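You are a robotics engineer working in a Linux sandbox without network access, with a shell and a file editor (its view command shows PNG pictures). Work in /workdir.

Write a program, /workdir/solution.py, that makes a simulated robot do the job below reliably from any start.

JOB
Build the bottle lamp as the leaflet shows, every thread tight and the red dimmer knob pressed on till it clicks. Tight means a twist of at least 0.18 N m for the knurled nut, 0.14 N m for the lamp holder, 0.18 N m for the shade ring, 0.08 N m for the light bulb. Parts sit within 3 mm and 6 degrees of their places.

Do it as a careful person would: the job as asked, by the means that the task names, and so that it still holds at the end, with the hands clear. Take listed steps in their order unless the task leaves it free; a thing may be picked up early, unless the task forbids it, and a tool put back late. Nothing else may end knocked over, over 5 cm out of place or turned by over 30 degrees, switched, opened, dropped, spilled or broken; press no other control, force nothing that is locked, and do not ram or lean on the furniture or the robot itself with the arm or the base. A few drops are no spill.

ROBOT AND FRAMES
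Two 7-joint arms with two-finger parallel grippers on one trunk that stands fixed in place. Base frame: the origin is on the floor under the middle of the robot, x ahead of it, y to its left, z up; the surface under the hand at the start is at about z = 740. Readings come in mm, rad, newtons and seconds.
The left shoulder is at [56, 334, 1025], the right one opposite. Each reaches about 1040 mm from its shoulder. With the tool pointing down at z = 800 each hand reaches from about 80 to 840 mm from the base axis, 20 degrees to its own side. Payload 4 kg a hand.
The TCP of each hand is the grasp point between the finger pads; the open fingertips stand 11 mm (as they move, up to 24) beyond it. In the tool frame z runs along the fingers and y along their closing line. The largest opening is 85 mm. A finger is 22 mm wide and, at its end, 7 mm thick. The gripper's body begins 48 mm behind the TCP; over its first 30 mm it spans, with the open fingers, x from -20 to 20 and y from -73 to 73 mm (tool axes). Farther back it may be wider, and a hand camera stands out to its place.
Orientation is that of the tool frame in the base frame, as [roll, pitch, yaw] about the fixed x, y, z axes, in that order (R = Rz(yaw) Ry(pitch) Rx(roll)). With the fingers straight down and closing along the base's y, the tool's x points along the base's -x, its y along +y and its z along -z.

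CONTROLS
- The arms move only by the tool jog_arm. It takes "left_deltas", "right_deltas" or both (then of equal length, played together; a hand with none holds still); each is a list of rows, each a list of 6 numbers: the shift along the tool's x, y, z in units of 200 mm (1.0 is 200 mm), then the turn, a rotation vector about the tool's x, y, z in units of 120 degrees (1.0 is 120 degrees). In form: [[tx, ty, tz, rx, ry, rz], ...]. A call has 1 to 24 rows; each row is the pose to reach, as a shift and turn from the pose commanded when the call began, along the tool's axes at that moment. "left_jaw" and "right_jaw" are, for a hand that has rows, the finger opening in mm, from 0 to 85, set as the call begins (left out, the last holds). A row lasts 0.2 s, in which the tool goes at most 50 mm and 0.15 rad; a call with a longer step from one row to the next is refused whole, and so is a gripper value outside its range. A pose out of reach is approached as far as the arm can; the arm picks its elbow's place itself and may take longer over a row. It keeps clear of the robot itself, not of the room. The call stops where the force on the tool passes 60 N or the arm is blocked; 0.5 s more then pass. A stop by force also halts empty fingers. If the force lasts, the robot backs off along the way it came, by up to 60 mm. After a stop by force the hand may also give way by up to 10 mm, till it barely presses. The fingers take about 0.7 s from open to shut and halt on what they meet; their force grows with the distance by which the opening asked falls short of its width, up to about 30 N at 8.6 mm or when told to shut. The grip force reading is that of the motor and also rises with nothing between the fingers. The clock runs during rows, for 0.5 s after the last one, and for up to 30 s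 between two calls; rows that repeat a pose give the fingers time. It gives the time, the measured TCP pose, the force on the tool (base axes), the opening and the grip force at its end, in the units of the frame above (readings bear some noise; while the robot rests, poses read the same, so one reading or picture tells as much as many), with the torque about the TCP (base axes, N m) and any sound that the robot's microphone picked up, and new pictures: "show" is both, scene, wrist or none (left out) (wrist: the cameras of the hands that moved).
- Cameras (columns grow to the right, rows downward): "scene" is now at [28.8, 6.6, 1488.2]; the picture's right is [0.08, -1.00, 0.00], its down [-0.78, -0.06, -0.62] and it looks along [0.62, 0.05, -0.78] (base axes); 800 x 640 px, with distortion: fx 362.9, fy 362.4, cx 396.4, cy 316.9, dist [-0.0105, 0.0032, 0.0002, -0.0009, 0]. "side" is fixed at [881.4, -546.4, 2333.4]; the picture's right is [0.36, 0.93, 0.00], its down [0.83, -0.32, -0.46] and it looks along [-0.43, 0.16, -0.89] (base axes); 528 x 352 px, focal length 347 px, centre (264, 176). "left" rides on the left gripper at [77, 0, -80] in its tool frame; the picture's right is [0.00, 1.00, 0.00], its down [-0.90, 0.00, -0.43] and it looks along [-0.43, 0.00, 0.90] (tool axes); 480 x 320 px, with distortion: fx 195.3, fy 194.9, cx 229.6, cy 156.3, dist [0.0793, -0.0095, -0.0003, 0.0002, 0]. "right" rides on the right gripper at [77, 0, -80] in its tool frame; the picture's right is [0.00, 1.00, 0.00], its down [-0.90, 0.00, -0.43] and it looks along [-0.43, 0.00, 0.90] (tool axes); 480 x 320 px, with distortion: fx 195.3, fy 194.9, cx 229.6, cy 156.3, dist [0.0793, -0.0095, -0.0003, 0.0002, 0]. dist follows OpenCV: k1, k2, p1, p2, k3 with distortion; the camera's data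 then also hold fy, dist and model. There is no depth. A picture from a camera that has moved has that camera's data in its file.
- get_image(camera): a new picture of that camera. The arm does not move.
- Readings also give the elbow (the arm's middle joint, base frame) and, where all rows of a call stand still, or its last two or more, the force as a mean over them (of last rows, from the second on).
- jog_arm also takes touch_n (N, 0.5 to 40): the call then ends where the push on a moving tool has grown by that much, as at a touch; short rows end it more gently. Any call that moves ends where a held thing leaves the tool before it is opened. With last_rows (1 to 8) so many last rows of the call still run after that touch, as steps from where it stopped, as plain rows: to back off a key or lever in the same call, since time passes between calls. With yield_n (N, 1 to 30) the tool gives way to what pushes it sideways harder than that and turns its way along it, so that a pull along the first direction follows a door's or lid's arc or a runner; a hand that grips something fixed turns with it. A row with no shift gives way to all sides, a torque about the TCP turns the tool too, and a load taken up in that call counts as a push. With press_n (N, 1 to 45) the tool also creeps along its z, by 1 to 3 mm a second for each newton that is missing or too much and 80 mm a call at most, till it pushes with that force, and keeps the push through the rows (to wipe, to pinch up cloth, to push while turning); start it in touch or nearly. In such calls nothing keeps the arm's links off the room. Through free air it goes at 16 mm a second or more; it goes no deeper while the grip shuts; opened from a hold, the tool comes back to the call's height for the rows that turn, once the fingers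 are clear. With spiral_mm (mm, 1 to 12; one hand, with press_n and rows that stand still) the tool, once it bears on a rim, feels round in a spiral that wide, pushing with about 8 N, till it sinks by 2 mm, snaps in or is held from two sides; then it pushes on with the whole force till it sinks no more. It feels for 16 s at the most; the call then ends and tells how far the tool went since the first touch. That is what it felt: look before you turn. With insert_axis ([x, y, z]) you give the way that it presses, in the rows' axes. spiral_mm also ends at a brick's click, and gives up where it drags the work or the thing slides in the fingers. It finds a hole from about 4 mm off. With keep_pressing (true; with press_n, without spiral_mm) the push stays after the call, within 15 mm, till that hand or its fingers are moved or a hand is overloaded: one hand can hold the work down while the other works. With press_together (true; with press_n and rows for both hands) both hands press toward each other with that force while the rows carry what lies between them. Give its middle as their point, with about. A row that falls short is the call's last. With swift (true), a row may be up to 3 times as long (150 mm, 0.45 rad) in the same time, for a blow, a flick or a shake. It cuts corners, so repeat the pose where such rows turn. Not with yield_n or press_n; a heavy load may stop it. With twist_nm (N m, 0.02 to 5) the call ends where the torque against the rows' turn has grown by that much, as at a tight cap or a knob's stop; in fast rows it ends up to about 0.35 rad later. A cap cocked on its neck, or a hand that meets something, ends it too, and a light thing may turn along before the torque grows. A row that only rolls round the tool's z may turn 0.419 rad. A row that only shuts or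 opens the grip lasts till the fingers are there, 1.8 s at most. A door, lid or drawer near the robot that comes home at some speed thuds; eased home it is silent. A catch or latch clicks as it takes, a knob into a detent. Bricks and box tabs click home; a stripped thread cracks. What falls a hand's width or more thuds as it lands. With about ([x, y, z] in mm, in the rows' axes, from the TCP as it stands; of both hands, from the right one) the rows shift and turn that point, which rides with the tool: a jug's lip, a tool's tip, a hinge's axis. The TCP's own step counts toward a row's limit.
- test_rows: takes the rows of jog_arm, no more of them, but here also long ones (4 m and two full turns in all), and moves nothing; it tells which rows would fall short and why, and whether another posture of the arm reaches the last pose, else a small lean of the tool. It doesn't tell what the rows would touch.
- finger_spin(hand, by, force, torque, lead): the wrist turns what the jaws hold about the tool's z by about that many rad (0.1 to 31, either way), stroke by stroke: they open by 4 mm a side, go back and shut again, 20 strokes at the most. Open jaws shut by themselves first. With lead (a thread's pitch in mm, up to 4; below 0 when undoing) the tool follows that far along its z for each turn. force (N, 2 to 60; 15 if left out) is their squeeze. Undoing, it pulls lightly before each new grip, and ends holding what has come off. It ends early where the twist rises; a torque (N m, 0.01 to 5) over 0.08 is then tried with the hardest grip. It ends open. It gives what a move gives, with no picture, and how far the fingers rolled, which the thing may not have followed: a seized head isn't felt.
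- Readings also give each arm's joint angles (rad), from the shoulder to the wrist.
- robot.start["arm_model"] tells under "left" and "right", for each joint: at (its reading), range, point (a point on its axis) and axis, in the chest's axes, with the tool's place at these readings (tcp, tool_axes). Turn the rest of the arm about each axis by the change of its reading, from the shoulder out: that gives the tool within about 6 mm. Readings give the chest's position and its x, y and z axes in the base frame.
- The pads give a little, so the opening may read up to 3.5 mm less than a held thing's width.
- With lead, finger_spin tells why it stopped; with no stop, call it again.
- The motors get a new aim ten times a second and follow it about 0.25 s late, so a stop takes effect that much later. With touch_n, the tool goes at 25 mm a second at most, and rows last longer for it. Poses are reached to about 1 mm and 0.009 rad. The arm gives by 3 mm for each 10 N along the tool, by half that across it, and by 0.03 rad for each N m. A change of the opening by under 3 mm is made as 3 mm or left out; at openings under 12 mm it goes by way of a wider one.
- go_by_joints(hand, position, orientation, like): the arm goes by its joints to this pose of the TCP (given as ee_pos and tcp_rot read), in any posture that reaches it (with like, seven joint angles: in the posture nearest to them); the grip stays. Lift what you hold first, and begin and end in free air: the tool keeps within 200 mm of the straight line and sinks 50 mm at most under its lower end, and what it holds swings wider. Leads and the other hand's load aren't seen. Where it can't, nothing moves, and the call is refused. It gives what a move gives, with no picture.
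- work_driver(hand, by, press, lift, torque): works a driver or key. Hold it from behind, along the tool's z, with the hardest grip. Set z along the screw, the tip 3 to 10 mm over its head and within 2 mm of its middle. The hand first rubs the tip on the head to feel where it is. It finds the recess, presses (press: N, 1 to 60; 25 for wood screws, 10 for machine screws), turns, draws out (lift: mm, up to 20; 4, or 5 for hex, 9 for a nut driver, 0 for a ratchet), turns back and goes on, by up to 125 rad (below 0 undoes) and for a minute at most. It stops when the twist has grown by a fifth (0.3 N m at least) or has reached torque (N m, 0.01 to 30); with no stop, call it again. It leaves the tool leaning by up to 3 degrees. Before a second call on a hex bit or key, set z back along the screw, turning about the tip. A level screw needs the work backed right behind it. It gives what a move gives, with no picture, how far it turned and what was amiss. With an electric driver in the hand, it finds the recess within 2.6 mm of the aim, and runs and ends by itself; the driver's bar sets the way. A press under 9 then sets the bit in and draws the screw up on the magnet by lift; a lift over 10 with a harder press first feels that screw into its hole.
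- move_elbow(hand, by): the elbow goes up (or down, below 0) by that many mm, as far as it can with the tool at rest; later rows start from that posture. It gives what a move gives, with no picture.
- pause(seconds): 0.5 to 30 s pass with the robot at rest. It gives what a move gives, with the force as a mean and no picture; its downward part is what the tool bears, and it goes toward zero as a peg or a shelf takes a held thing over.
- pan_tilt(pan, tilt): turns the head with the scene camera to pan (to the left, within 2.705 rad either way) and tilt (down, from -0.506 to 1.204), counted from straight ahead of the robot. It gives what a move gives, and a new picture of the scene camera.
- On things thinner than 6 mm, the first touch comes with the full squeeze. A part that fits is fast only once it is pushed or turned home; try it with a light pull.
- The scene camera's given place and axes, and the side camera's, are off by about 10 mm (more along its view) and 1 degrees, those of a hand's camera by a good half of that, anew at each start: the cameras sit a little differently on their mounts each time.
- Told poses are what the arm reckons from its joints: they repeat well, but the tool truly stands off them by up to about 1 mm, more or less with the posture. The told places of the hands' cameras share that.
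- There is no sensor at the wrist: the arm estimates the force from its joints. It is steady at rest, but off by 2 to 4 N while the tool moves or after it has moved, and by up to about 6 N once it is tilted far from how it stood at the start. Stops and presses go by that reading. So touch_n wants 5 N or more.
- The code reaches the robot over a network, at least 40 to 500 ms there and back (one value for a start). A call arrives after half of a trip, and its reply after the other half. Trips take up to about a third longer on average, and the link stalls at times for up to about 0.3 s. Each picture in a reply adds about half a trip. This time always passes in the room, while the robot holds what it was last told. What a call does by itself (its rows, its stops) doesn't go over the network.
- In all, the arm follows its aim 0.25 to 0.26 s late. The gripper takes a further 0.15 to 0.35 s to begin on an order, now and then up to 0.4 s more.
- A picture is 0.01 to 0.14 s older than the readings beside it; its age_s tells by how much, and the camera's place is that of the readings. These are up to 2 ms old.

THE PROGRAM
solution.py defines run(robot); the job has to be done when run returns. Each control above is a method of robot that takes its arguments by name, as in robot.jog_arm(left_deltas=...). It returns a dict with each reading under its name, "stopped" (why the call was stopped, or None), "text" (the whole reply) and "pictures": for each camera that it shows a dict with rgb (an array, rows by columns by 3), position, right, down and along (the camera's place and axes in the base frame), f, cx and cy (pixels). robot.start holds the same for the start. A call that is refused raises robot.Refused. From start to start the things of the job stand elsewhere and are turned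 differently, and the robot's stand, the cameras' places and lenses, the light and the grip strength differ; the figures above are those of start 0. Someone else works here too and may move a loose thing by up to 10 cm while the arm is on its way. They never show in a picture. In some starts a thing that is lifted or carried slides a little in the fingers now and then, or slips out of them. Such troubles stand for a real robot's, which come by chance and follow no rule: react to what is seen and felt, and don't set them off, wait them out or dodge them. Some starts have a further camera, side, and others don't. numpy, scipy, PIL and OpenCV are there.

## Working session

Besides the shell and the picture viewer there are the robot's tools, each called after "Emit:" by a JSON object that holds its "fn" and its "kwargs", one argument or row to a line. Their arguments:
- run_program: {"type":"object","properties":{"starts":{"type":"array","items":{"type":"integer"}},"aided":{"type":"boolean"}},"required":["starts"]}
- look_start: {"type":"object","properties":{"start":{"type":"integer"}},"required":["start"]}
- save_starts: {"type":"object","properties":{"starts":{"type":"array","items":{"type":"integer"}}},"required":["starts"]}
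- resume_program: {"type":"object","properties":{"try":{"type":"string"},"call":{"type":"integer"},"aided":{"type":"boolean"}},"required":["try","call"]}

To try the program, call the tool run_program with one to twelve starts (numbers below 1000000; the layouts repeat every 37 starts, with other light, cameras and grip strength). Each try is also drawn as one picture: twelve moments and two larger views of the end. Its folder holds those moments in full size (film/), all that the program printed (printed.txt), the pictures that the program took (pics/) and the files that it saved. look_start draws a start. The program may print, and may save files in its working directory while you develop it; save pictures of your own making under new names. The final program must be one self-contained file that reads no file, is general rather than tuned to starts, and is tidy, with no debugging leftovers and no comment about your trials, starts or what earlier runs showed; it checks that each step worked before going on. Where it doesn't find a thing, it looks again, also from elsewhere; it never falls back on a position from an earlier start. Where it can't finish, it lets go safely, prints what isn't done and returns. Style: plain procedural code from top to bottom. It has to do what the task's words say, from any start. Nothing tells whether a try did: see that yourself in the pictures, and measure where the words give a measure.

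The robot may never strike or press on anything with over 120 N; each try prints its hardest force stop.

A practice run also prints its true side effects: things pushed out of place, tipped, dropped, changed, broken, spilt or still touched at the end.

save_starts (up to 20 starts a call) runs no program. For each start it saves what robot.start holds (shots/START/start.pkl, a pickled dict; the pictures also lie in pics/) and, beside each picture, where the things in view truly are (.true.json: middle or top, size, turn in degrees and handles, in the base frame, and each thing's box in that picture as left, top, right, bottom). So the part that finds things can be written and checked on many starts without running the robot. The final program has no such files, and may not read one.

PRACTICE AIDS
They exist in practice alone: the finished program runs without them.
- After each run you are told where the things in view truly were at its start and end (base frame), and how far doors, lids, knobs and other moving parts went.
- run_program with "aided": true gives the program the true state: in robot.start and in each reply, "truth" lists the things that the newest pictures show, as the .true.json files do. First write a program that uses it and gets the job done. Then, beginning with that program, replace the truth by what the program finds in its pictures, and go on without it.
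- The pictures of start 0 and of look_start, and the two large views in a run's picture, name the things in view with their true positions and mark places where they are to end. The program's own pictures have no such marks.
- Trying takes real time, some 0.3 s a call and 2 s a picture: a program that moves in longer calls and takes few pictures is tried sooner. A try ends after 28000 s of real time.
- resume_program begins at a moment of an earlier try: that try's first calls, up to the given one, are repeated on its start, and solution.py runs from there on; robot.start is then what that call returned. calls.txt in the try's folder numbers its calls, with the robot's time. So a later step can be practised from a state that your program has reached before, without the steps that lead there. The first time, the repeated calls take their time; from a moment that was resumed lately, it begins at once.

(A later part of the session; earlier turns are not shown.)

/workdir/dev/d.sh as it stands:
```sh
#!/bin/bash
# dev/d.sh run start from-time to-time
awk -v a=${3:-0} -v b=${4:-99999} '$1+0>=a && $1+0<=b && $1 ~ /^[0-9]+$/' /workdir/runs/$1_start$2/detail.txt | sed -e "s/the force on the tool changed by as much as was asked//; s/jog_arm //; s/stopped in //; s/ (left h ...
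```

```bash
cd /workdir && cat src/i_steps.py
```

```text
# ---------------------------------------------------------------- handling

def settle(hand, position, rot):
    """Moves straight to a pose and takes out what is left of the error."""
    move(hand, position, rot, step=25.0)
    STATE["aim"][hand] = None
    if not STATE["reply"]["stopped"] and np.linalg.norm(pose(hand)[0] - position) > 0.4:
        move(hand, position, rot)
    if np.linalg.norm(pose(hand)[0] - position) > 3:
        raise StepFailed("the %s hand does not get to its pose" % hand)


def reach_down(hand, position, rot):
    """Lowers the open fingers round a part, and goes back if they meet something."""
    above = aim(hand)
    for _ in range(2):
        move(hand, position, rot, step=8.0, touch_n=8.0)
        if np.linalg.norm(pose(hand)[0] - position) < 2.5:
            return
    move(hand, *above)
    raise StepFailed("the fingers met something on their way down")


def grip(hand, name, place):
    """Shuts the fingers on a part and checks by their opening that they hold it."""
    jaw = opening(hand)
    if abs(set_jaw(hand, 0) - grip_width(name)) > 2.6:
        set_jaw(hand, jaw)
        return False
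    position, rot = pose(hand)
    side = rot[:, 1]
    square = frame_along(unit(place["axis"] - side * (side @ place["axis"])), place["axis"])
    centre = place["centre"] - side * (side @ (place["centre"] - position))
    note_hold(hand, name, dict(carried(place, square), centre=centre), abs(place["axis"][2]) > 0.9999)
    STATE["parts"].pop(name, None)
    return True


def pick(name, views, onward, least=-120.0):
    """Picks a loose part up in a way that suits what is to follow; gives the hand, or None if there is no such way."""
    for _ in range(3):
        grasp = plan_grasp(name, onward)
        if grasp is None or grasp["merit"] < least:
            return None
        hand, before = grasp["hand"], STATE["parts"][name]
        travel(hand, grasp["position"] + grasp["lift"], grasp["rot"], grasp["jaw"], [-grasp["lift"]])
        views = views[-2:] + [look(hand)]
        if not track(name, views):
            raise StepFailed("it is no longer where it was")
        after = STATE["parts"][name]
        axis = after["axis"] * np.sign(after["axis"] @ before["axis"])
        change = after["centre"] - before["centre"]
        if np.linalg.norm(change) < 4 and abs(change[2]) < 1.2 and angle_between(axis, before["axis"]) < 5:
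            break
    rot = frame_along(axis, before["axis"]) @ grasp["rot"]
    position = after["centre"] - rot @ grasp["hold"]["centre"]
    settle(hand, position + grasp["lift"], rot)
    reach_down(hand, position, rot)
    lift = grasp["lift"]
    if not grip(hand, name, carried(grasp["hold"], rot, position)):
        shift(hand, lift)
        raise StepFailed("the fingers did not shut on it")
    if name != "foot" and apart(after["centre"], seat_of(name)["centre"]) < 20:
        lift = UP * max(lift[2], STEPS[name][1] + HOVER - underside(hand))
    shift(hand, lift, step=20.0)
    return hand


def underside(hand):
    return held_place(hand)["centre"][2] - half_height(STATE["held"][hand]["name"])


def release(hand, back=45.0):
    """Opens the fingers a little and draws them back from the part."""
    place = held_place(hand)
    name = STATE["held"].pop(hand)["name"]
    STATE["parts"][name] = place
    set_jaw(hand, grip_width(name) + 10)
    shift(hand, -back * aim(hand)[1][:, 2], step=25.0)


def set_down(hand):
    """Puts the held part on a free spot of the board."""
    name = STATE["held"][hand]["name"]
    merit, position, rot = plan_setting(hand, name, STATE["held"][hand])
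    if not np.isfinite(merit):
        raise StepFailed("there is no free spot for it")
    travel(hand, position + 30 * UP, rot, onward=[-30 * UP])
    move(hand, position - 5 * UP, rot, step=4.0, touch_n=10.0 if name == "foot" else 6.0)
    release(hand)


def pass_over(giver):
    """Passes the held part to the other hand, which then has it by its other end; gives that hand."""
    taker, name = other_hand(giver), STATE["held"][giver]["name"]
    merit, giving, (position, rot) = plan_passing(giver, name, dict(STATE["held"][giver], axis=UP))
    if not np.isfinite(merit):
        raise StepFailed("the hands cannot meet")
    travel(giver, *giving, onward=[-110 * giving[1][:, 2]])
    planned = giving[0] + giving[1] @ STATE["held"][giver]["centre"]
    position = position + see_hold(look(giver))["centre"] - planned
    STATE["parked"][giver] = True
    try:
        travel(taker, position - 110 * rot[:, 2], rot, grip_width(name) + 20, [110 * rot[:, 2]])
        settle(taker, position - 35 * rot[:, 2], rot)
        reach_down(taker, position, rot)
        if not grip(taker, name, held_place(giver)):
            raise StepFailed("the other hand did not get hold of it")
        release(giver, 110.0)
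        del STATE["parts"][name]
    finally:
        if giver in STATE["held"] and not STATE["parked"][taker]:
            move(taker, position - 110 * rot[:, 2], rot)
        STATE["parked"][giver] = False
    return taker


def fetch(name):
    """Picks a part up so that it can go onto the lamp, turning it over or moving it to a free spot first if need be."""
    for _ in range(3):
        views = [locate(name)]
        hand = pick(name, views, plan_placing, -60.0)
        if hand:
            return hand
        flipped = name not in SYMMETRIC and STATE["parts"][name]["axis"][2] < -0.8
        hand = pick(name, views, plan_passing) if flipped else None
        hand = pass_over(hand) if hand else pick(name, views, plan_setting)
        if not hand:
            break
        set_down(hand)
    raise StepFailed("there is no way to pick it up")


# ---------------------------------------------------------------- building

def press_down(hand, push, axis, **options):
    jog(hand, [aim(hand)] * 4, press_n=push, insert_axis=unit(axis).tolist(), **options)


def lower_part(hand, name):
    """Slides the held part down to its seat or the start of its thread; tells whether it got there."""
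    goal, searches = STEPS[name][0] + run_of(name), 0
    for _ in range(14):
        before = underside(hand)
        shift(hand, (goal - 3 - before) * UP, step=5.0, touch_n=6.0)
        stuck = before - underside(hand) < 1.5
        if underside(hand) - goal < (min(0.65 * (STEPS[name][1] - goal), 6.5) if stuck else 1.3):
            return True
        if stuck and searches == 2:
            break
        if stuck:
            press_down(hand, 8.0, aim(hand)[1].T @ -UP, spiral_mm=4.0)
            searches += 1
    return False


def press_knob():
    """Presses on the knob with the shut fingers, harder each time, until it clicks."""
    top = STATE["parts"]["knob"]["centre"] + half_height("knob") * UP
    merit, hand, position, rot = plan_push(top)
    if not np.isfinite(merit):
        raise StepFailed("no hand gets at it")
    travel(hand, position + 25 * UP, rot, 30, [-25 * UP])
    see_lamp(look(hand))
    position[:2] += STATE["parts"]["knob"]["centre"][:2] - top[:2]
    set_jaw(hand, 0)
    settle(hand, position + 12 * UP, rot)
    for _ in range(3):
        if pose(hand)[0][2] > position[2] + 4:
            move(hand, position - 2 * UP, rot, step=3.0, touch_n=6.0)
    # The arm gives twice as much along the tool as across it, so this way of creeping pushes straight down.
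    for push in (24.0, 35.0, 45.0):
        if not STATE["clicked"]:
            press_down(hand, push, rot.T @ -UP * [1, 1, 2])
    move(hand, position + 25 * UP, rot, step=15.0)
    set_jaw(hand, 30)


def line_up(hand):
    """Brings the held part upright just above its place on the lamp, going by a picture of both."""
    name = STATE["held"][hand]["name"]
    for _ in range(4):
        merit, position, rot = plan_placing(hand, name, STATE["held"][hand])
        if not np.isfinite(merit):
            break
        offset = plan_peek(hand, position, rot)
        stroke = (STEPS[name][1] + HOVER - STEPS[name][0]) * UP
        travel(hand, position + offset, rot, onward=[-offset, -offset - stroke / 2, -offset - stroke])
        view = look(hand)
        place = see_hold(view)
        try:
            see_lamp(view, posts_of(name, place))
        except LampMoved:
            continue
        if name == "knob" and not find_shaft([view], posts_of(name, place)):
            raise StepFailed("its shaft is not to be seen")
        if angle_between(place["axis"], UP) < 8:
            rot = frame_along(UP, place["axis"]) @ pose(hand)[1]
            centre = np.r_[seat_of(name)["centre"][:2], STEPS[name][1] + HOVER + half_height(name)]
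            settle(hand, centre - rot @ STATE["held"][hand]["centre"], rot)
            return
    raise StepFailed("it cannot go onto the lamp as it is held")


def put_on(name):
    """Takes a part from the table to its seat on the lamp."""
    hand = fetch(name)
    for _ in range(3):
        line_up(hand)
        above = aim(hand)
        if lower_part(hand, name):
            release(hand)
            return
        move(hand, *above, step=15.0)
    raise StepFailed("it does not go down to its seat")


def screw_down(name):
    """Grips a threaded part from above and turns it until the twist tells that it is tight."""
    run, pitch, twist, tips = THREADS[name]
    height = STATE["parts"][name]["centre"][2] - half_height(name) + tips + fingertip(grip_width(name))
    position = np.r_[seat_of(name)["centre"][:2], height]
    merit, hand, rot = plan_spin(position)
    if not np.isfinite(merit):
        raise StepFailed("no hand gets above it")
    travel(hand, position + 30 * UP, rot, grip_width(name) + 16, [-30 * UP])
    see_lamp(look(hand))
    position[:2] = seat_of(name)["centre"][:2]
    settle(hand, position + 30 * UP, rot)
    reach_down(hand, position, rot)
    tight = False
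    for _ in range(2 + int(run / pitch / 2)):
        stopped = call("finger_spin", hand=hand, by=12.5, lead=pitch, torque=twist)["stopped"]
        tight = "twist" in (stopped or "")
        if stopped:
            break
    STATE["aim"][hand] = None
    shift(hand, (position[2] + 30 - pose(hand)[0][2]) * UP, jaw=grip_width(name) + 16, step=20.0)
    return tight


def fit_part(name):
    """One step of the leaflet: puts a part on, checks that it sits, and presses it home or tightens it if need be."""
    if STATE["lamp unsure"] or ease_at(STATE["parts"]["foot"]["centre"]) < -1:
        ready_foot("foot")
    place = STATE["parts"].get(name)
    last = place["centre"] if place else STATE["lost at"].get(name)
    nearby = last is not None and apart(last, seat_of(name)["centre"]) < (20 if place else 60)
    if not nearby or see_on_lamp(name) is None:
        put_on(name)
        if see_on_lamp(name) is None:
            raise StepFailed("it does not sit right on the lamp")
    if name == "knob" and not STATE["clicked"]:
        press_knob()
        if see_on_lamp(name) is None or not STATE["clicked"]:
            raise StepFailed("it has not clicked home")
    if name in THREADS:
        tight, rise = screw_down(name), see_on_lamp(name)
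        if rise is None or rise > 2.5 or not tight:
            raise StepFailed("it is not screwed home yet")


def slide_lamp():
    """Takes the lamp by its bottle, or else its rod, and slides it along the board to where the hands get above it."""
    width = 2 * radius_of("bottle") if "bottle" in STATE["built"] else grip_width("foot")
    way, before = way_to_slide(), STATE["parts"]["foot"]["centre"]
    merit, hand, position, rot = plan_sliding(way, width + 26)
    if not np.isfinite(merit):
        raise StepFailed("no hand gets hold of the lamp")
    travel(hand, position - 60 * rot[:, 2], rot, width + 26, [60 * rot[:, 2], 60 * rot[:, 2] + way, way])
    see_lamp(look(hand))
    position += STATE["parts"]["foot"]["centre"] - before
    reach_down(hand, position, rot)
    if abs(set_jaw(hand, 0) - width) < 4:
        shift(hand, way, step=6.0)
    set_jaw(hand, width + 26)
    note_place("foot", upright(STATE["parts"]["foot"]["centre"] + (pose(hand)[0] - position) * [1, 1, 0]))
    shift(hand, -60 * rot[:, 2], step=20.0)


def ready_foot(name):
    """The leaflet's first step: sees that the foot stands within reach, and finds which way it is turned."""
    view = locate(name)
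    if ease_at(STATE["parts"][name]["centre"]) < 2:
        if STATE["built"]:
            slide_lamp()
        elif pick(name, [view], plan_setting):
            free_hands()
        view = locate(name)
    top = np.r_[STATE["parts"][name]["centre"][:2], FOOT_TOP]
    if ease_at(top) < 0:
        raise StepFailed("the foot stands out of reach")
    views = [view, look_at(top, SHAFT_RADIUS, (280, 340, 420), 30 if STATE["built"] else 15)]
    if not find_shaft(views, part_posts([name, "knob"])):
        raise StepFailed("the dimmer is not to be seen")
    if "carrier" in STATE["built"]:
        STATE["parts"]["carrier"]["spoke"] = find_spoke(views, "carrier", STATE["parts"]["carrier"])
    STATE["lamp unsure"] = False


# ---------------------------------------------------------------- the job

def free_hands():
    """Sets down what the hands hold, and opens fingers that have shut on nothing or on the rod."""
    for hand in HANDS:
        if hand not in STATE["held"] and opening(hand) < 14:
            set_jaw(hand, 30)
    for hand in list(STATE["held"]):
        set_down(hand)


def persist(step, name):
    """Tries a step until it has worked; tells whether it has."""
    for setbacks in range(8):
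        STATE["setbacks"] = setbacks
        try:
            free_hands()
            step(name)
            return True
        except (StepFailed, STATE["robot"].Refused) as trouble:
            print("%s: %s" % (name, trouble))
    return False


def leave_start(_):
    """Lifts both hands and takes them out to their sides, elbows up."""
    for hand in HANDS:
        move(hand, np.maximum(pose(hand)[0], [0, -2000, 1085]))
        STATE["parked"][hand] = go_by_joints(hand, rest_pose(hand)[0] + 25 * UP, rest_pose(hand)[1])


def withdraw(_):
    for hand in HANDS:
        if not STATE["parked"][hand]:
            park(hand)


def run(robot):
    STATE.clear()
    STATE.update({"robot": robot, "reply": robot.start, "arms": {hand: arm_model(robot.start, hand) for hand in HANDS},
                  "aim": {}, "parked": dict.fromkeys(HANDS, False), "held": {}, "clicked": False,
                  "mounts": {}, "wood": {}, "pictures": {}, "parts": {}, "built": [], "fallen": set(), "lost at": {},
                  "surveyed": False, "lamp unsure": False, "setbacks": 0, "random": np.random.default_rng(1)})
    set_frame("board", 600.0, 0.0, 0.0)
    set_frame("leaflet", 2000.0, 0.0, 0.0)
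    steps = [(leave_start, "start"), (survey, "survey"), (ready_foot, "foot")] + [(fit_part, name) for name in STEPS]
    while steps and persist(*steps[0]):
        steps.pop(0)
    persist(withdraw, "hands")
    print("Not done: " + ", ".join(name for _, name in steps) if steps else "The lamp is built.")
```

```bash
cd /workdir && cat src/c_shapes.py; cat dev/spy.py
```

```text
# ---------------------------------------------------------------- the parts

def turned(*loops):
    """Section of a turned part from counter-clockwise loops of (radius, height), its middle put at height 0.

    Each row is a corner, the step to the next one, that face's normal and the normal of the face before.
    """
    rows = []
    for loop in loops:
        corners = np.array(loop, float)
        steps = np.roll(corners, -1, 0) - corners
        normals = unit(steps[:, ::-1] * [1, -1])
        rows.append(np.hstack([corners, steps, normals, np.roll(normals, 1, 0)]))
    section = np.vstack(rows)
    section[:, 1] -= section[:, 1].max() / 2
    return section


def tube(inner, outer, height, bottom=0.0):
    return [(inner, bottom), (outer, bottom), (outer, bottom + height), (inner, bottom + height)]


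def bead(radius, height, end):
    bulge = np.linspace(-1, 1, 7)
    flank = zip(np.sqrt(radius ** 2 - (radius ** 2 - end ** 2) * bulge ** 2), (bulge + 1) * height / 2)
    return [(5.6, 0), *flank, (5.6, height)]


SHAPES = {
    "foot": turned([(0, 0), (71, 0), (72, 23.6), (68.2, 28), (4.8, 28), (4.8, 229), (0, 229)]),
    "knob": turned([(3, 0), (10.3, 0), (10.4, 14.3), (8.9, 16), (0, 16), (0, 10), (3, 10)]),
    "cup": turned([(5.5, 0), (29.3, 0), (29.7, 12.7), (27.7, 12.7), (27.3, 4.5), (5.5, 4.5)]),
    "bottle": turned([(5.5, 0), (25.8, 0), (25.8, 72), (24.4, 79.7), (20.8, 86), (13, 90), (12.8, 120), (5.5, 120)]),
    "collar": turned(tube(14.8, 18.2, 13.4)),
    "cap": turned([(14, 0), (16.8, 0), (16.8, 9.5), (10, 13), (5.4, 13), (5.4, 8), (14, 8)]),
    "yellow bead": turned(bead(16.05, 22, 11.5)),
    "spacer": turned(tube(5.5, 10.9, 10)),
    "green bead": turned(bead(13.4, 18, 9.4)),
    "nut": turned(tube(5.1, 13.2, 11)),
    "holder": turned([(5.2, 0), (12, 0), (16.4, 4.7), (16.9, 18), (20.8, 18), (20.8, 22), (13.9, 22), (13.7, 52),
                      (6.6, 52), (6.6, 33), (0, 33), (0, 8), (5.2, 8)]),
    "carrier": turned(tube(14.7, 20.8, 8.8)),
    "ring": turned(tube(14.6, 20, 11.6)),
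    "bulb": turned([(0, 0), (2.7, 0), (5.4, 2.5), (5.4, 19), (6.8, 19.5), (19.4, 39), (21.1, 48), (19.4, 56), (14.6, 62.7),
                    (7.9, 67), (0, 69)]),
    "shade": turned([(68.8, 0), (69.8, 0), (44.7, 92), (43.7, 92)], [(0, 100), (9, 100), (9, 110.3), (3.8, 116), (0, 116)]),
}

# Ranges of redness, blueness, tint and lightness, all in logs of the board's colour.
MATERIALS = {
    "red": [(0.42, 9, -0.3, 0.7, -9, 9, -9, 9)],
    "blue": [(-9, -0.33, 0.55, 9, -9, 9, -9, 9)],
    "green": [(-9, -0.36, -9, 0.0, -9, 9, -9, 9)],
    "yellow": [(-0.09, 0.045, -9, -0.52, -9, 9, -9, 9)],
    "brass": [(0.04, 0.4, -9, -0.27, -9, 9, -9, 9), (-0.2, 0.1, -9, 0.1, -9, 9, 0.33, 9)],
    "white": [(-9, 9, 0.13, 0.38, -0.05, 0.07, -0.7, 9)],
    "black": [(-9, 9, 0.02, 0.4, -0.09, 0.08, -9, -0.42)],
    "walnut": [(-9, 0.36, -0.25, 0.35, 0.075, 9, -9, -0.1)],
    "twine": [(0.03, 0.18, -0.33, -0.055, -9, 0.07, -9, -0.08)],
    "cream": [(-0.11, -0.03, 0.0, 0.14, -9, 9, -9, 9)],
}

# What each part is made of, and the tilts at which it can rest.
LOOKS = {
    "foot": ("walnut", (0,)), "shade": ("cream", (0, 75.5, 180)), "bottle": ("blue", (0, 90)),
    "cup": ("brass", (0, 180, 90)), "carrier": ("brass", (0, 180)), "bulb": ("white", (71, 0)),
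    "holder": ("white", (103, 0, 180)), "knob": ("red", (0, 180, 90)), "green bead": ("green", (0, 90)),
    "yellow bead": ("yellow", (0, 90)), "cap": ("brass", (0, 180, 90)), "ring": ("black", (0, 90)),
    "nut": ("white", (0, 90)), "spacer": ("white", (0, 90)), "collar": ("twine", (0, 90)),
}
SYMMETRIC = ("collar", "yellow bead", "spacer", "green bead", "nut", "ring")
SPOKED = ("carrier", "shade")


def half_height(name):
    return SHAPES[name][:, 1].max()


def radius_of(name):
    return SHAPES[name][:, 0].max()


def size_of(name):
    return float(np.hypot(*SHAPES[name][:, :2].T).max())


def reach_along(name, axis, direction):
    """How far the part extends from its middle in a direction."""
    cosine = np.clip(axis @ direction, -1, 1)
    return (SHAPES[name][:, :2] @ [np.sqrt(1 - cosine ** 2), cosine]).max()


def girth(section, heights):
    """The outer radius of a turned shape at these heights."""
    share = (np.asarray(heights, float)[..., None] - section[:, 1]) / np.where(section[:, 3] == 0, 1e-9, section[:, 3])
    return np.where((share >= 0) & (share <= 1), section[:, 0] + share * section[:, 2], 0).max(-1)


def grip_width(name):
    return 2 * float(girth(SHAPES[name], np.mean(GRIPS[name][:2]) - half_height(name)))


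def slices(section, tolerance):
    """Stacked cylinders (radius, bottom, top) that enclose a turned shape within a tolerance."""
    heights = np.arange(section[:, 1].min() + 0.25, section[:, 1].max(), 0.5)
    found = []
    for height, radius in zip(heights, girth(section, heights)):
        if found and max(found[-1][0], radius) - min(found[-1][3], radius) < tolerance * (1 + radius / 30):
            found[-1] = [max(found[-1][0], radius), found[-1][1], height + 0.25, min(found[-1][3], radius)]
        else:
            found.append([radius, height - 0.25, height + 0.25, radius])
    return np.array(found)[:, :3]


def spoke_points(name, place, radii):
    """Points on the four spokes of the carrier or the shade."""
    height = -2.5 if name == "carrier" else 33.0
    spokes = np.array([place["spoke"], np.cross(place["axis"], place["spoke"])])
    return place["centre"] + height * place["axis"] + (np.vstack([spokes, -spokes])[:, None] * np.array(radii)[:, None]).reshape(-1, 3)


def upright(centre, turn=45.0):
    """A place: the middle of a part, its axis and, for what has spokes, the direction of one."""
    return {"centre": np.asarray(centre, float), "axis": UP, "spoke": level(turn)}


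def lying(centre, axis):
    return {"centre": centre, "axis": axis, "spoke": frame_along(axis)[:, 0]}


def carried(place, rot, position=0 * UP):
    """A place that is turned about the origin and then shifted."""
    return {"centre": position + rot @ place["centre"], "axis": rot @ place["axis"], "spoke": rot @ place["spoke"]}


def posts_of(name, place, tolerance=2.2):
    """Upright cylinders (x, y, radius, bottom, top) that enclose a part."""
    cosine = abs(place["axis"][2])
    sine = np.sqrt(max(1 - cosine ** 2, 0))
    posts = []
    for radius, bottom, top in slices(SHAPES[name], tolerance):
        cuts = np.linspace(bottom, top, 2 + int((top - bottom) * sine / 12))
        for low, high in zip(cuts, cuts[1:]):
            x, y, z = place["centre"] + place["axis"] * (low + high) / 2
            extent = (high - low) / 2 * cosine + radius * sine
            posts.append((x, y, radius + (high - low) / 2 * sine * (0.25 + 0.75 * cosine), z - extent, z + extent))
    if name == "carrier":
        posts += [(x, y, 4.0, z - 2, z + 2) for x, y, z in spoke_points(name, place, np.arange(23, 76, 7))]
        posts += [(x, y, 5.0, z - 7, z + 7) for x, y, z in spoke_points(name, place, [78]) + 5 * place["axis"]]
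    return posts


def spheres_of(name, place):
    """Spheres (x, y, z, radius) that stand for a part."""
    rows = []
    for x, y, radius, bottom, top in posts_of(name, upright(0 * UP, 0.0)):
        size = min(radius, max((top - bottom) / 2, 3.0), 14.0)
        ring = radius - size
        angles = np.linspace(0, 360, 1 + int(4 * ring / max(size, 6)), endpoint=False)
        heights = np.linspace(bottom + size, top - size, max(1, int(np.ceil((top - bottom) / (1.6 * max(size, 8))))))
        rows += [(*(np.array([x, y, height]) + ring * level(angle)), size) for angle in angles for height in heights]
    rows = np.array(rows)
    frame = np.array([place["spoke"], np.cross(place["axis"], place["spoke"]), place["axis"]])
    return np.c_[place["centre"] + rows[:, :3] @ frame, rows[:, 3]]


# ======================================================== development only
import pickle,time,traceback,copy
np.set_printoptions(precision=1,suppress=True,linewidth=190)
NAMES={'foot':'lamp foot','knob':'dimmer knob','cup':'brass foot cup','bottle':'drilled bottle','collar':'twine collar','cap':'brass neck cap','yellow bead':'yellow wooden bead','spacer':'white spacer','green bead':'green wooden bead','nut':'knurled nut','holder':'lamp holder','carrier':'shade carrier','ring':'shade ring','bulb':'light bulb','shade':'lamp shade'}
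TR={};LOG=[];DET=open('detail.txt','w');CTX=[]
def say(*a):DET.write(' '.join(['%6.0f'%STATE['reply']['time'],*map(str,a)])+'\n');DET.flush()
def tool_angles(rot):
    a,r,p=Rotation.from_matrix(rot@np.diag([1.,-1,-1])).as_euler('ZXY',degrees=True);return np.array([a,-p,r]).round()
def err(n,pl):
    t=TR.get(NAMES[n])
    if t is None or pl is None:return '?'
    c=np.array(t['centre'],float)
    if n=='carrier':c[2]-=2.2
    tilt=angle_between(pl['axis'],UP)
    dt=min(tilt,180-tilt)-min(t['tilt'],180-t['tilt']) if n in SYMMETRIC else tilt-t['tilt']
    d=pl['centre']-c
    return 'err %s tilt %.0f(%.0f)%s'%(d,tilt,t['tilt'],' !!' if np.hypot(*d[:2])>2.2 or abs(d[2])>2.5 or abs(dt)>5 else '')
class Tap:
    def __init__(s,r):s.r=r;s.start=r.start;s.Refused=r.Refused
    def __getattr__(s,n):
        def f(**a):
            r=getattr(s.r,n)(**a)
            for t in r.get('truth') or []:TR[t['name']]=dict(t,time=r.get('time'))
            ex=[l for l in r['text'].split('\n') if l.startswith(('heard','fingers rolled','the left tool went','the right tool went'))]
            if r.get('stopped') or ex or 'press_n' in a:
                h=a.get('hand') or ('left' if 'left_deltas' in a else 'right')
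                say('     ',n,{k:v for k,v in a.items() if k in('press_n','touch_n','spiral_mm')},(r.get('stopped') or '')[:95].split(';')[0],ex,r.get(h+'_ee_pos'),'F',r.get(h+'_contact_force'),'w',r.get(h+'_grip_width'))
            return r
        return f
def spy(name,after):
    fn=globals()[name]
    def w(*a,**k):
        CTX.append(name);t0=time.process_time()
        try:r=fn(*a,**k)
        finally:CTX.pop()
        try:
            m=after(r,*a)
            if m is not None:say('  '*len(CTX),name,m,'(%.1fs)'%(time.process_time()-t0) if time.process_time()-t0>4 else '')
        except Exception as e:say('spy',name,repr(e))
        return r
    globals()[name]=w
def _look(v,h):
    keep={k:copy.deepcopy(STATE.get(k)) for k in('parts','built','held','fallen','mounts','wood','board','leaflet','shaft','lost at')}
    LOG.append(dict(ctx=list(CTX),cam=h,pic=STATE['pictures'][h],pose=v['tool'],w=v['width'],time=STATE['reply']['time'],all=dict(TR),state=keep,step=STATE.get('step')))
    return '#%d %s %s %s'%(len(LOG)-1,h[0],v['tool'][0].round(),tool_angles(v['tool'][1]))
def sc(n):
    p=STATE['parts'].get(n);return '%s score %.2f %s'%(n,p.get('score',-1),err(n,p)) if p else n+' none'
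spy('look',_look)
spy('find_parts',lambda r,v:'\n'+'\n'.join('            '+sc(n) for n in LOOKS))
spy('inspect',lambda r,n:sc(n))
spy('track',lambda r,n,v:'%s %s'%(r,sc(n)))
spy('plan_grasp',lambda g,n,o:'%s %s'%(o.__name__,g and '%s merit %.1f phi %.0f tool %s jaw %.0f'%(g['hand'],g['merit'],np.degrees(np.arctan2(g['hold']['axis'][0],-g['hold']['axis'][2])),tool_angles(g['rot']),g['jaw'])))
spy('grip',lambda r,h,n,p:'%s w %.1f'%(r,opening(h)))
_see_hold=see_hold
def see_hold(v):
    g=held_place(v['hand']);n=STATE['held'][v['hand']]['name'];p=_see_hold(v)
    say('  '*len(CTX),'see_hold',n,'moved',v['tool'][1].T@(p['centre']-g['centre']),'%.1f deg'%angle_between(p['axis'],g['axis']),err(n,p),'| prior',err(n,g).replace('!!','SLID'));return p
spy('see_lamp',lambda r,*a:err('foot',STATE['parts']['foot']))
spy('find_shaft',lambda r,*a:'%s %s %s'%(r,r and '%.1f at %.0f'%(np.linalg.norm(STATE['shaft']),heading(STATE['shaft'])),'lamp foot' in TR and wrap(TR['lamp foot']['yaw']-90)))
spy('see_on_lamp',lambda r,n:'rise %s %s true %s'%(r if r is None else round(r,1),sc(n),TR.get(NAMES[n],{}).get('foot_top_z')))
spy('lower_part',lambda r,h,n:'%s underside %.1f'%(r,underside(h)))
spy('press_knob',lambda r:STATE['clicked'])
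spy('screw_down',lambda r,n:r)
spy('slide_lamp',lambda r:'')
spy('hunt',lambda r,n:n)
spy('set_down',lambda r,h:h)
spy('pass_over',lambda r,h:h)
spy('look_at',lambda *a:None)
spy('line_up',lambda *a:None)
spy('pick',lambda *a:None)
_persist=persist
def persist(step,name):
    STATE['step']=name;say('STEP',name);return _persist(step,name)
import builtins;_print=builtins.print
def print(*a):
    import sys
    e=sys.exc_info()[1]
    if e is not None:say('FAILED',*a,[f.name for f in traceback.extract_tb(e.__traceback__) if f.name not in('w','s','persist')])
    _print('%.0f'%STATE['reply']['time'],*a)
_run=run
def run(robot):
    for t in robot.start.get('truth') or []:TR[t['name']]=t
    try:_run(Tap(robot))
    except Exception as e:_print('CRASH',repr(e));say(traceback.format_exc())
    finally:
        print('robot time %.0f, cpu %.0f'%(STATE['reply']['time'],time.process_time()));pickle.dump(LOG,open('log.pkl','wb'))
```

```bash
cd /workdir && dev/d.sh 020 15 1000 1270 | head -120
```

```text
 1017 screw_down True 
 1022 look #68 l [ 494. 48. 1062.] [40. 80. 0.] 
 1022 see_lamp err [1.2 0.3 0.5] tilt 0(0) 
 1022 see_on_lamp rise -0.4 ring err [ 1.2 0.3 -0.2] tilt 0(0) true [1001.0, 1013.0] 
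 1022 STEP bulb
 1026 look #69 l [726. -59. 826.] [-0. 60. -0.] 
 1026 inspect bulb score 0.64 err [25.5 -2.9 -6.1] tilt 71(98) !! 
 1026 plan_grasp plan_placing right merit -1.0 phi 40 tool [162. -31. 0.] jaw 58 
 1038 look #70 r [807. -61. 818.] [162. -31. 0.] 
 1038 track True bulb score 0.68 err [25.4 -2.8 -6.1] tilt 71(98) !! 
 1044 grip True w 40.0 
 1050 look #71 r [ 569. 80. 1092.] [88. 40. -0.] 
 1050 see_hold bulb moved [0.2 0.7 0.2] 0.1 deg err [ 4.9 -3.1 -24.9] tilt 0(154) !! | prior err [ 4.2 -3.3 -24.8] tilt 0(154) SLID
 1050 see_lamp err [ 0.1 -0.4 0.5] tilt 0(0) 
 1054 lower_part True underside 1007.4 
 1055 {} ['heard: thud, thud'] [597.0, 102.2, 1097.7] F [-0.7, 0.6, -0.3] w 52.6
 1060 look #72 r [ 580. 31. 1071.] [80. 80. 0.] 
 1060 see_lamp err [ 0.3 -0. 0.5] tilt 0(0) 
 1060 see_on_lamp rise None bulb none true [731.0, 800.0] 
 1060 FAILED bulb: it does not sit right on the lamp ['fit_part']
 1062 look #73 r [ 580. 31. 1070.] [80. 80. 0.] 
 1062 see_lamp err [ 0.5 -0.1 0.5] tilt 0(0) 
 1062 see_on_lamp rise None bulb none true [731.0, 800.0] 
 1064 look #74 r [618. 40. 921.] [100. 45. 0.] 
 1069 look #75 r [374. -4. 881.] [140. -10. -0.] 
 1069 inspect bulb none 
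 1078 look #76 r [414. 70. 864.] [-80. -10. -0.] 
 1078 inspect bulb none 
 1082 look #77 r [415. 213. 920.] [ 0. 45. -0.] 
 1089 look #78 r [504. 277. 836.] [60. 60. 0.] 
 1089 inspect bulb score 0.79 err [-0.5 -0.3 0.9] tilt 71(71) 
 1089 hunt bulb 
 1089 plan_grasp plan_placing left merit 3.5 phi 30 tool [101. -41. 0.] jaw 58 
 1103 look #79 l [545. 374. 828.] [101. -41. -0.] 
 1103 track True bulb score 0.76 err [-0.7 -0.3 2. ] tilt 78(71) !! 
 1103 plan_grasp plan_placing left merit 3.9 phi 30 tool [ 98. -48. -0.] jaw 58 
 1105 look #80 l [544. 378. 826.] [ 98. -48. 0.] 
 1105 track True bulb score 0.74 err [-0.7 -0.5 2. ] tilt 79(71) !! 
 1111 grip True w 40.7 
 1117 look #81 l [ 553. 117. 1098.] [-21. 30. -0.] 
 1117 see_hold bulb moved [0.2 0.4 0.2] 0.1 deg err [-0.7 1.7 0.6] tilt 0(9) !! | prior err [-0.8 2.2 0.6] tilt 0(9) SLID
 1117 see_lamp err [ 1. -0.2 0.5] tilt 0(0) 
 1120 touch row 5 [594.1, 139.0, 1081.9] F [-0.6, -0.1, 0.2] w 40.7
 1121 touch row 3 [594.0, 139.0, 1081.9] F [-0.8, -0.3, -0.1] w 40.7
 1122 {'press_n': 8.0, 'spiral_mm': 4.0} row 4sank [' [-2.5, 3.5, -9.3]'] [591.3, 142.2, 1072.4] F [-0.7, 0.9, -1.8] w 40.7
 1128 touch row 1 [591.3, 142.2, 1072.4] F [-0.8, 0.9, -1.7] w 40.7
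 1129 lower_part True underside 1012.9 
 1135 look #82 l [ 518. 69. 1070.] [40. 80. -0.] 
 1135 see_lamp err [1. 1. 0.5] tilt 0(0) 
 1135 see_on_lamp rise None bulb none true [1011.0, 1080.0] 
 1135 FAILED bulb: it does not sit right on the lamp ['fit_part']
 1136 look #83 l [ 518. 67. 1072.] [40. 80. 0.] 
 1136 see_lamp err [1.2 0.9 0.5] tilt 0(0) 
 1136 see_on_lamp rise None bulb none true [1011.0, 1080.0] 
 1139 look #84 l [508. 104. 920.] [20. 45. -0.] 
 1143 look #85 l [399. 204. 864.] [100. -10. 0.] 
 1143 inspect bulb score 0.21 err [-206.1 24.5 -289.1] tilt 71(0) !! 
 1143 hunt bulb 
 1143 plan_grasp plan_placing right merit 3.4 phi 70 tool [117. -1. 0.] jaw 58 
 1152 look #86 r [384. 172. 816.] [117. -1. 0.] 
 1152 track False bulb score 0.21 err [-206.1 24.5 -289.1] tilt 71(0) !! 
 1152 FAILED bulb: it is no longer where it was ['fit_part', 'put_on', 'fetch', 'pick']
 1156 look #87 r [360. 160. 864.] [180. -10. -0.] 
 1156 inspect bulb none 
 1159 look #88 r [390. 178. 946.] [100. 10. -0.] 
 1163 look #89 r [415. 213. 921.] [ 0. 45. 0.] 
 1174 look #90 r [414. 308. 824.] [100. 60. 0.] 
 1174 inspect bulb none 
 1175 look #91 r [410. 282. 843.] [100. 60. -0.] 
 1175 inspect bulb score 0.20 err [-200.6 251.4 -289.1] tilt 71(0) !! 
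 1175 hunt bulb 
 1175 plan_grasp plan_placing left merit 9.1 phi 30 tool [123. -41. 0.] jaw 58 
 1184 look #92 l [388. 405. 817.] [123. -41. -0.] 
 1184 track False bulb score 0.20 err [-200.6 251.4 -289.1] tilt 71(0) !! 
 1184 FAILED bulb: it is no longer where it was ['fit_part', 'put_on', 'fetch', 'pick']
 1187 look #93 l [393. 419. 864.] [100. -10. 0.] 
 1187 inspect bulb none 
 1188 look #94 l [390. 403. 946.] [120. 10. -0.] 
 1195 look #95 l [516. 374. 945.] [-80. 10. -0.] 
 1200 look #96 l [431. 484. 863.] [ 40. -10. -0.] 
 1200 inspect bulb none 
 1202 look #97 l [432. 378. 864.] [ 40. -10. 0.] 
 1202 inspect bulb none 
 1207 look #98 l [531. 310. 921.] [-100. 45. -0.] 
 1214 look #99 l [415. 181. 881.] [ 80. -10. 0.] 
 1214 inspect bulb none 
 1219 look #100 l [498. 586. 947.] [140. 10. -0.] 
 1225 look #101 l [425. 596. 864.] [-40. -10. 0.] 
 1225 inspect bulb none 
 1229 look #102 l [407. 510. 864.] [ 80. -10. 0.] 
 1229 inspect bulb none 
 1232 look #103 l [766. 405. 946.] [40. 10. 0.] 
 1239 look #104 l [770. 618. 873.] [-40. 60. 0.] 
 1239 inspect bulb score 0.33 err [ 259.8 403.1 -285.4] tilt 60(0) !! 
 1239 hunt bulb (5.7s)
 1239 plan_grasp plan_placing None 
 1239 plan_grasp plan_setting None 
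 1239 FAILED bulb: there is no way to pick it up ['fit_part', 'put_on', 'fetch']
 1250 look #105 l [791. 482. 829.] [40. 60. -0.] 
 1250 inspect bulb score 0.26 err [ 260.9 404.3 -289.1] tilt 71(0) !! 
 1250 plan_grasp plan_placing None 
 1250 plan_grasp plan_setting None 
 1250 FAILED bulb: there is no way to pick it up ['fit_part', 'put_on', 'fetch']
 1252 look #106 l [792. 482. 825.] [40. 60. 0.] 
 1252 inspect bulb score 0.29 err [ 273.7 403.7 -289.1] tilt 71(0) !! 
 1252 plan_grasp plan_placing None 
 1252 plan_grasp plan_setting None 
 1252 FAILED bulb: there is no way to pick it up ['fit_part', 'put_on', 'fetch']
 1254 look #107 l [778. 461. 873.] [40. 60. 0.] 
 1254 inspect bulb score 0.32 err [ 260.8 406.2 -289.1] tilt 71(0) !! 
 1254 plan_grasp plan_placing None 
 1254 plan_grasp plan_setting None 
 1254 FAILED bulb: there is no way to pick it up ['fit_part', 'put_on', 'fetch']
 1254 STEP hands
```

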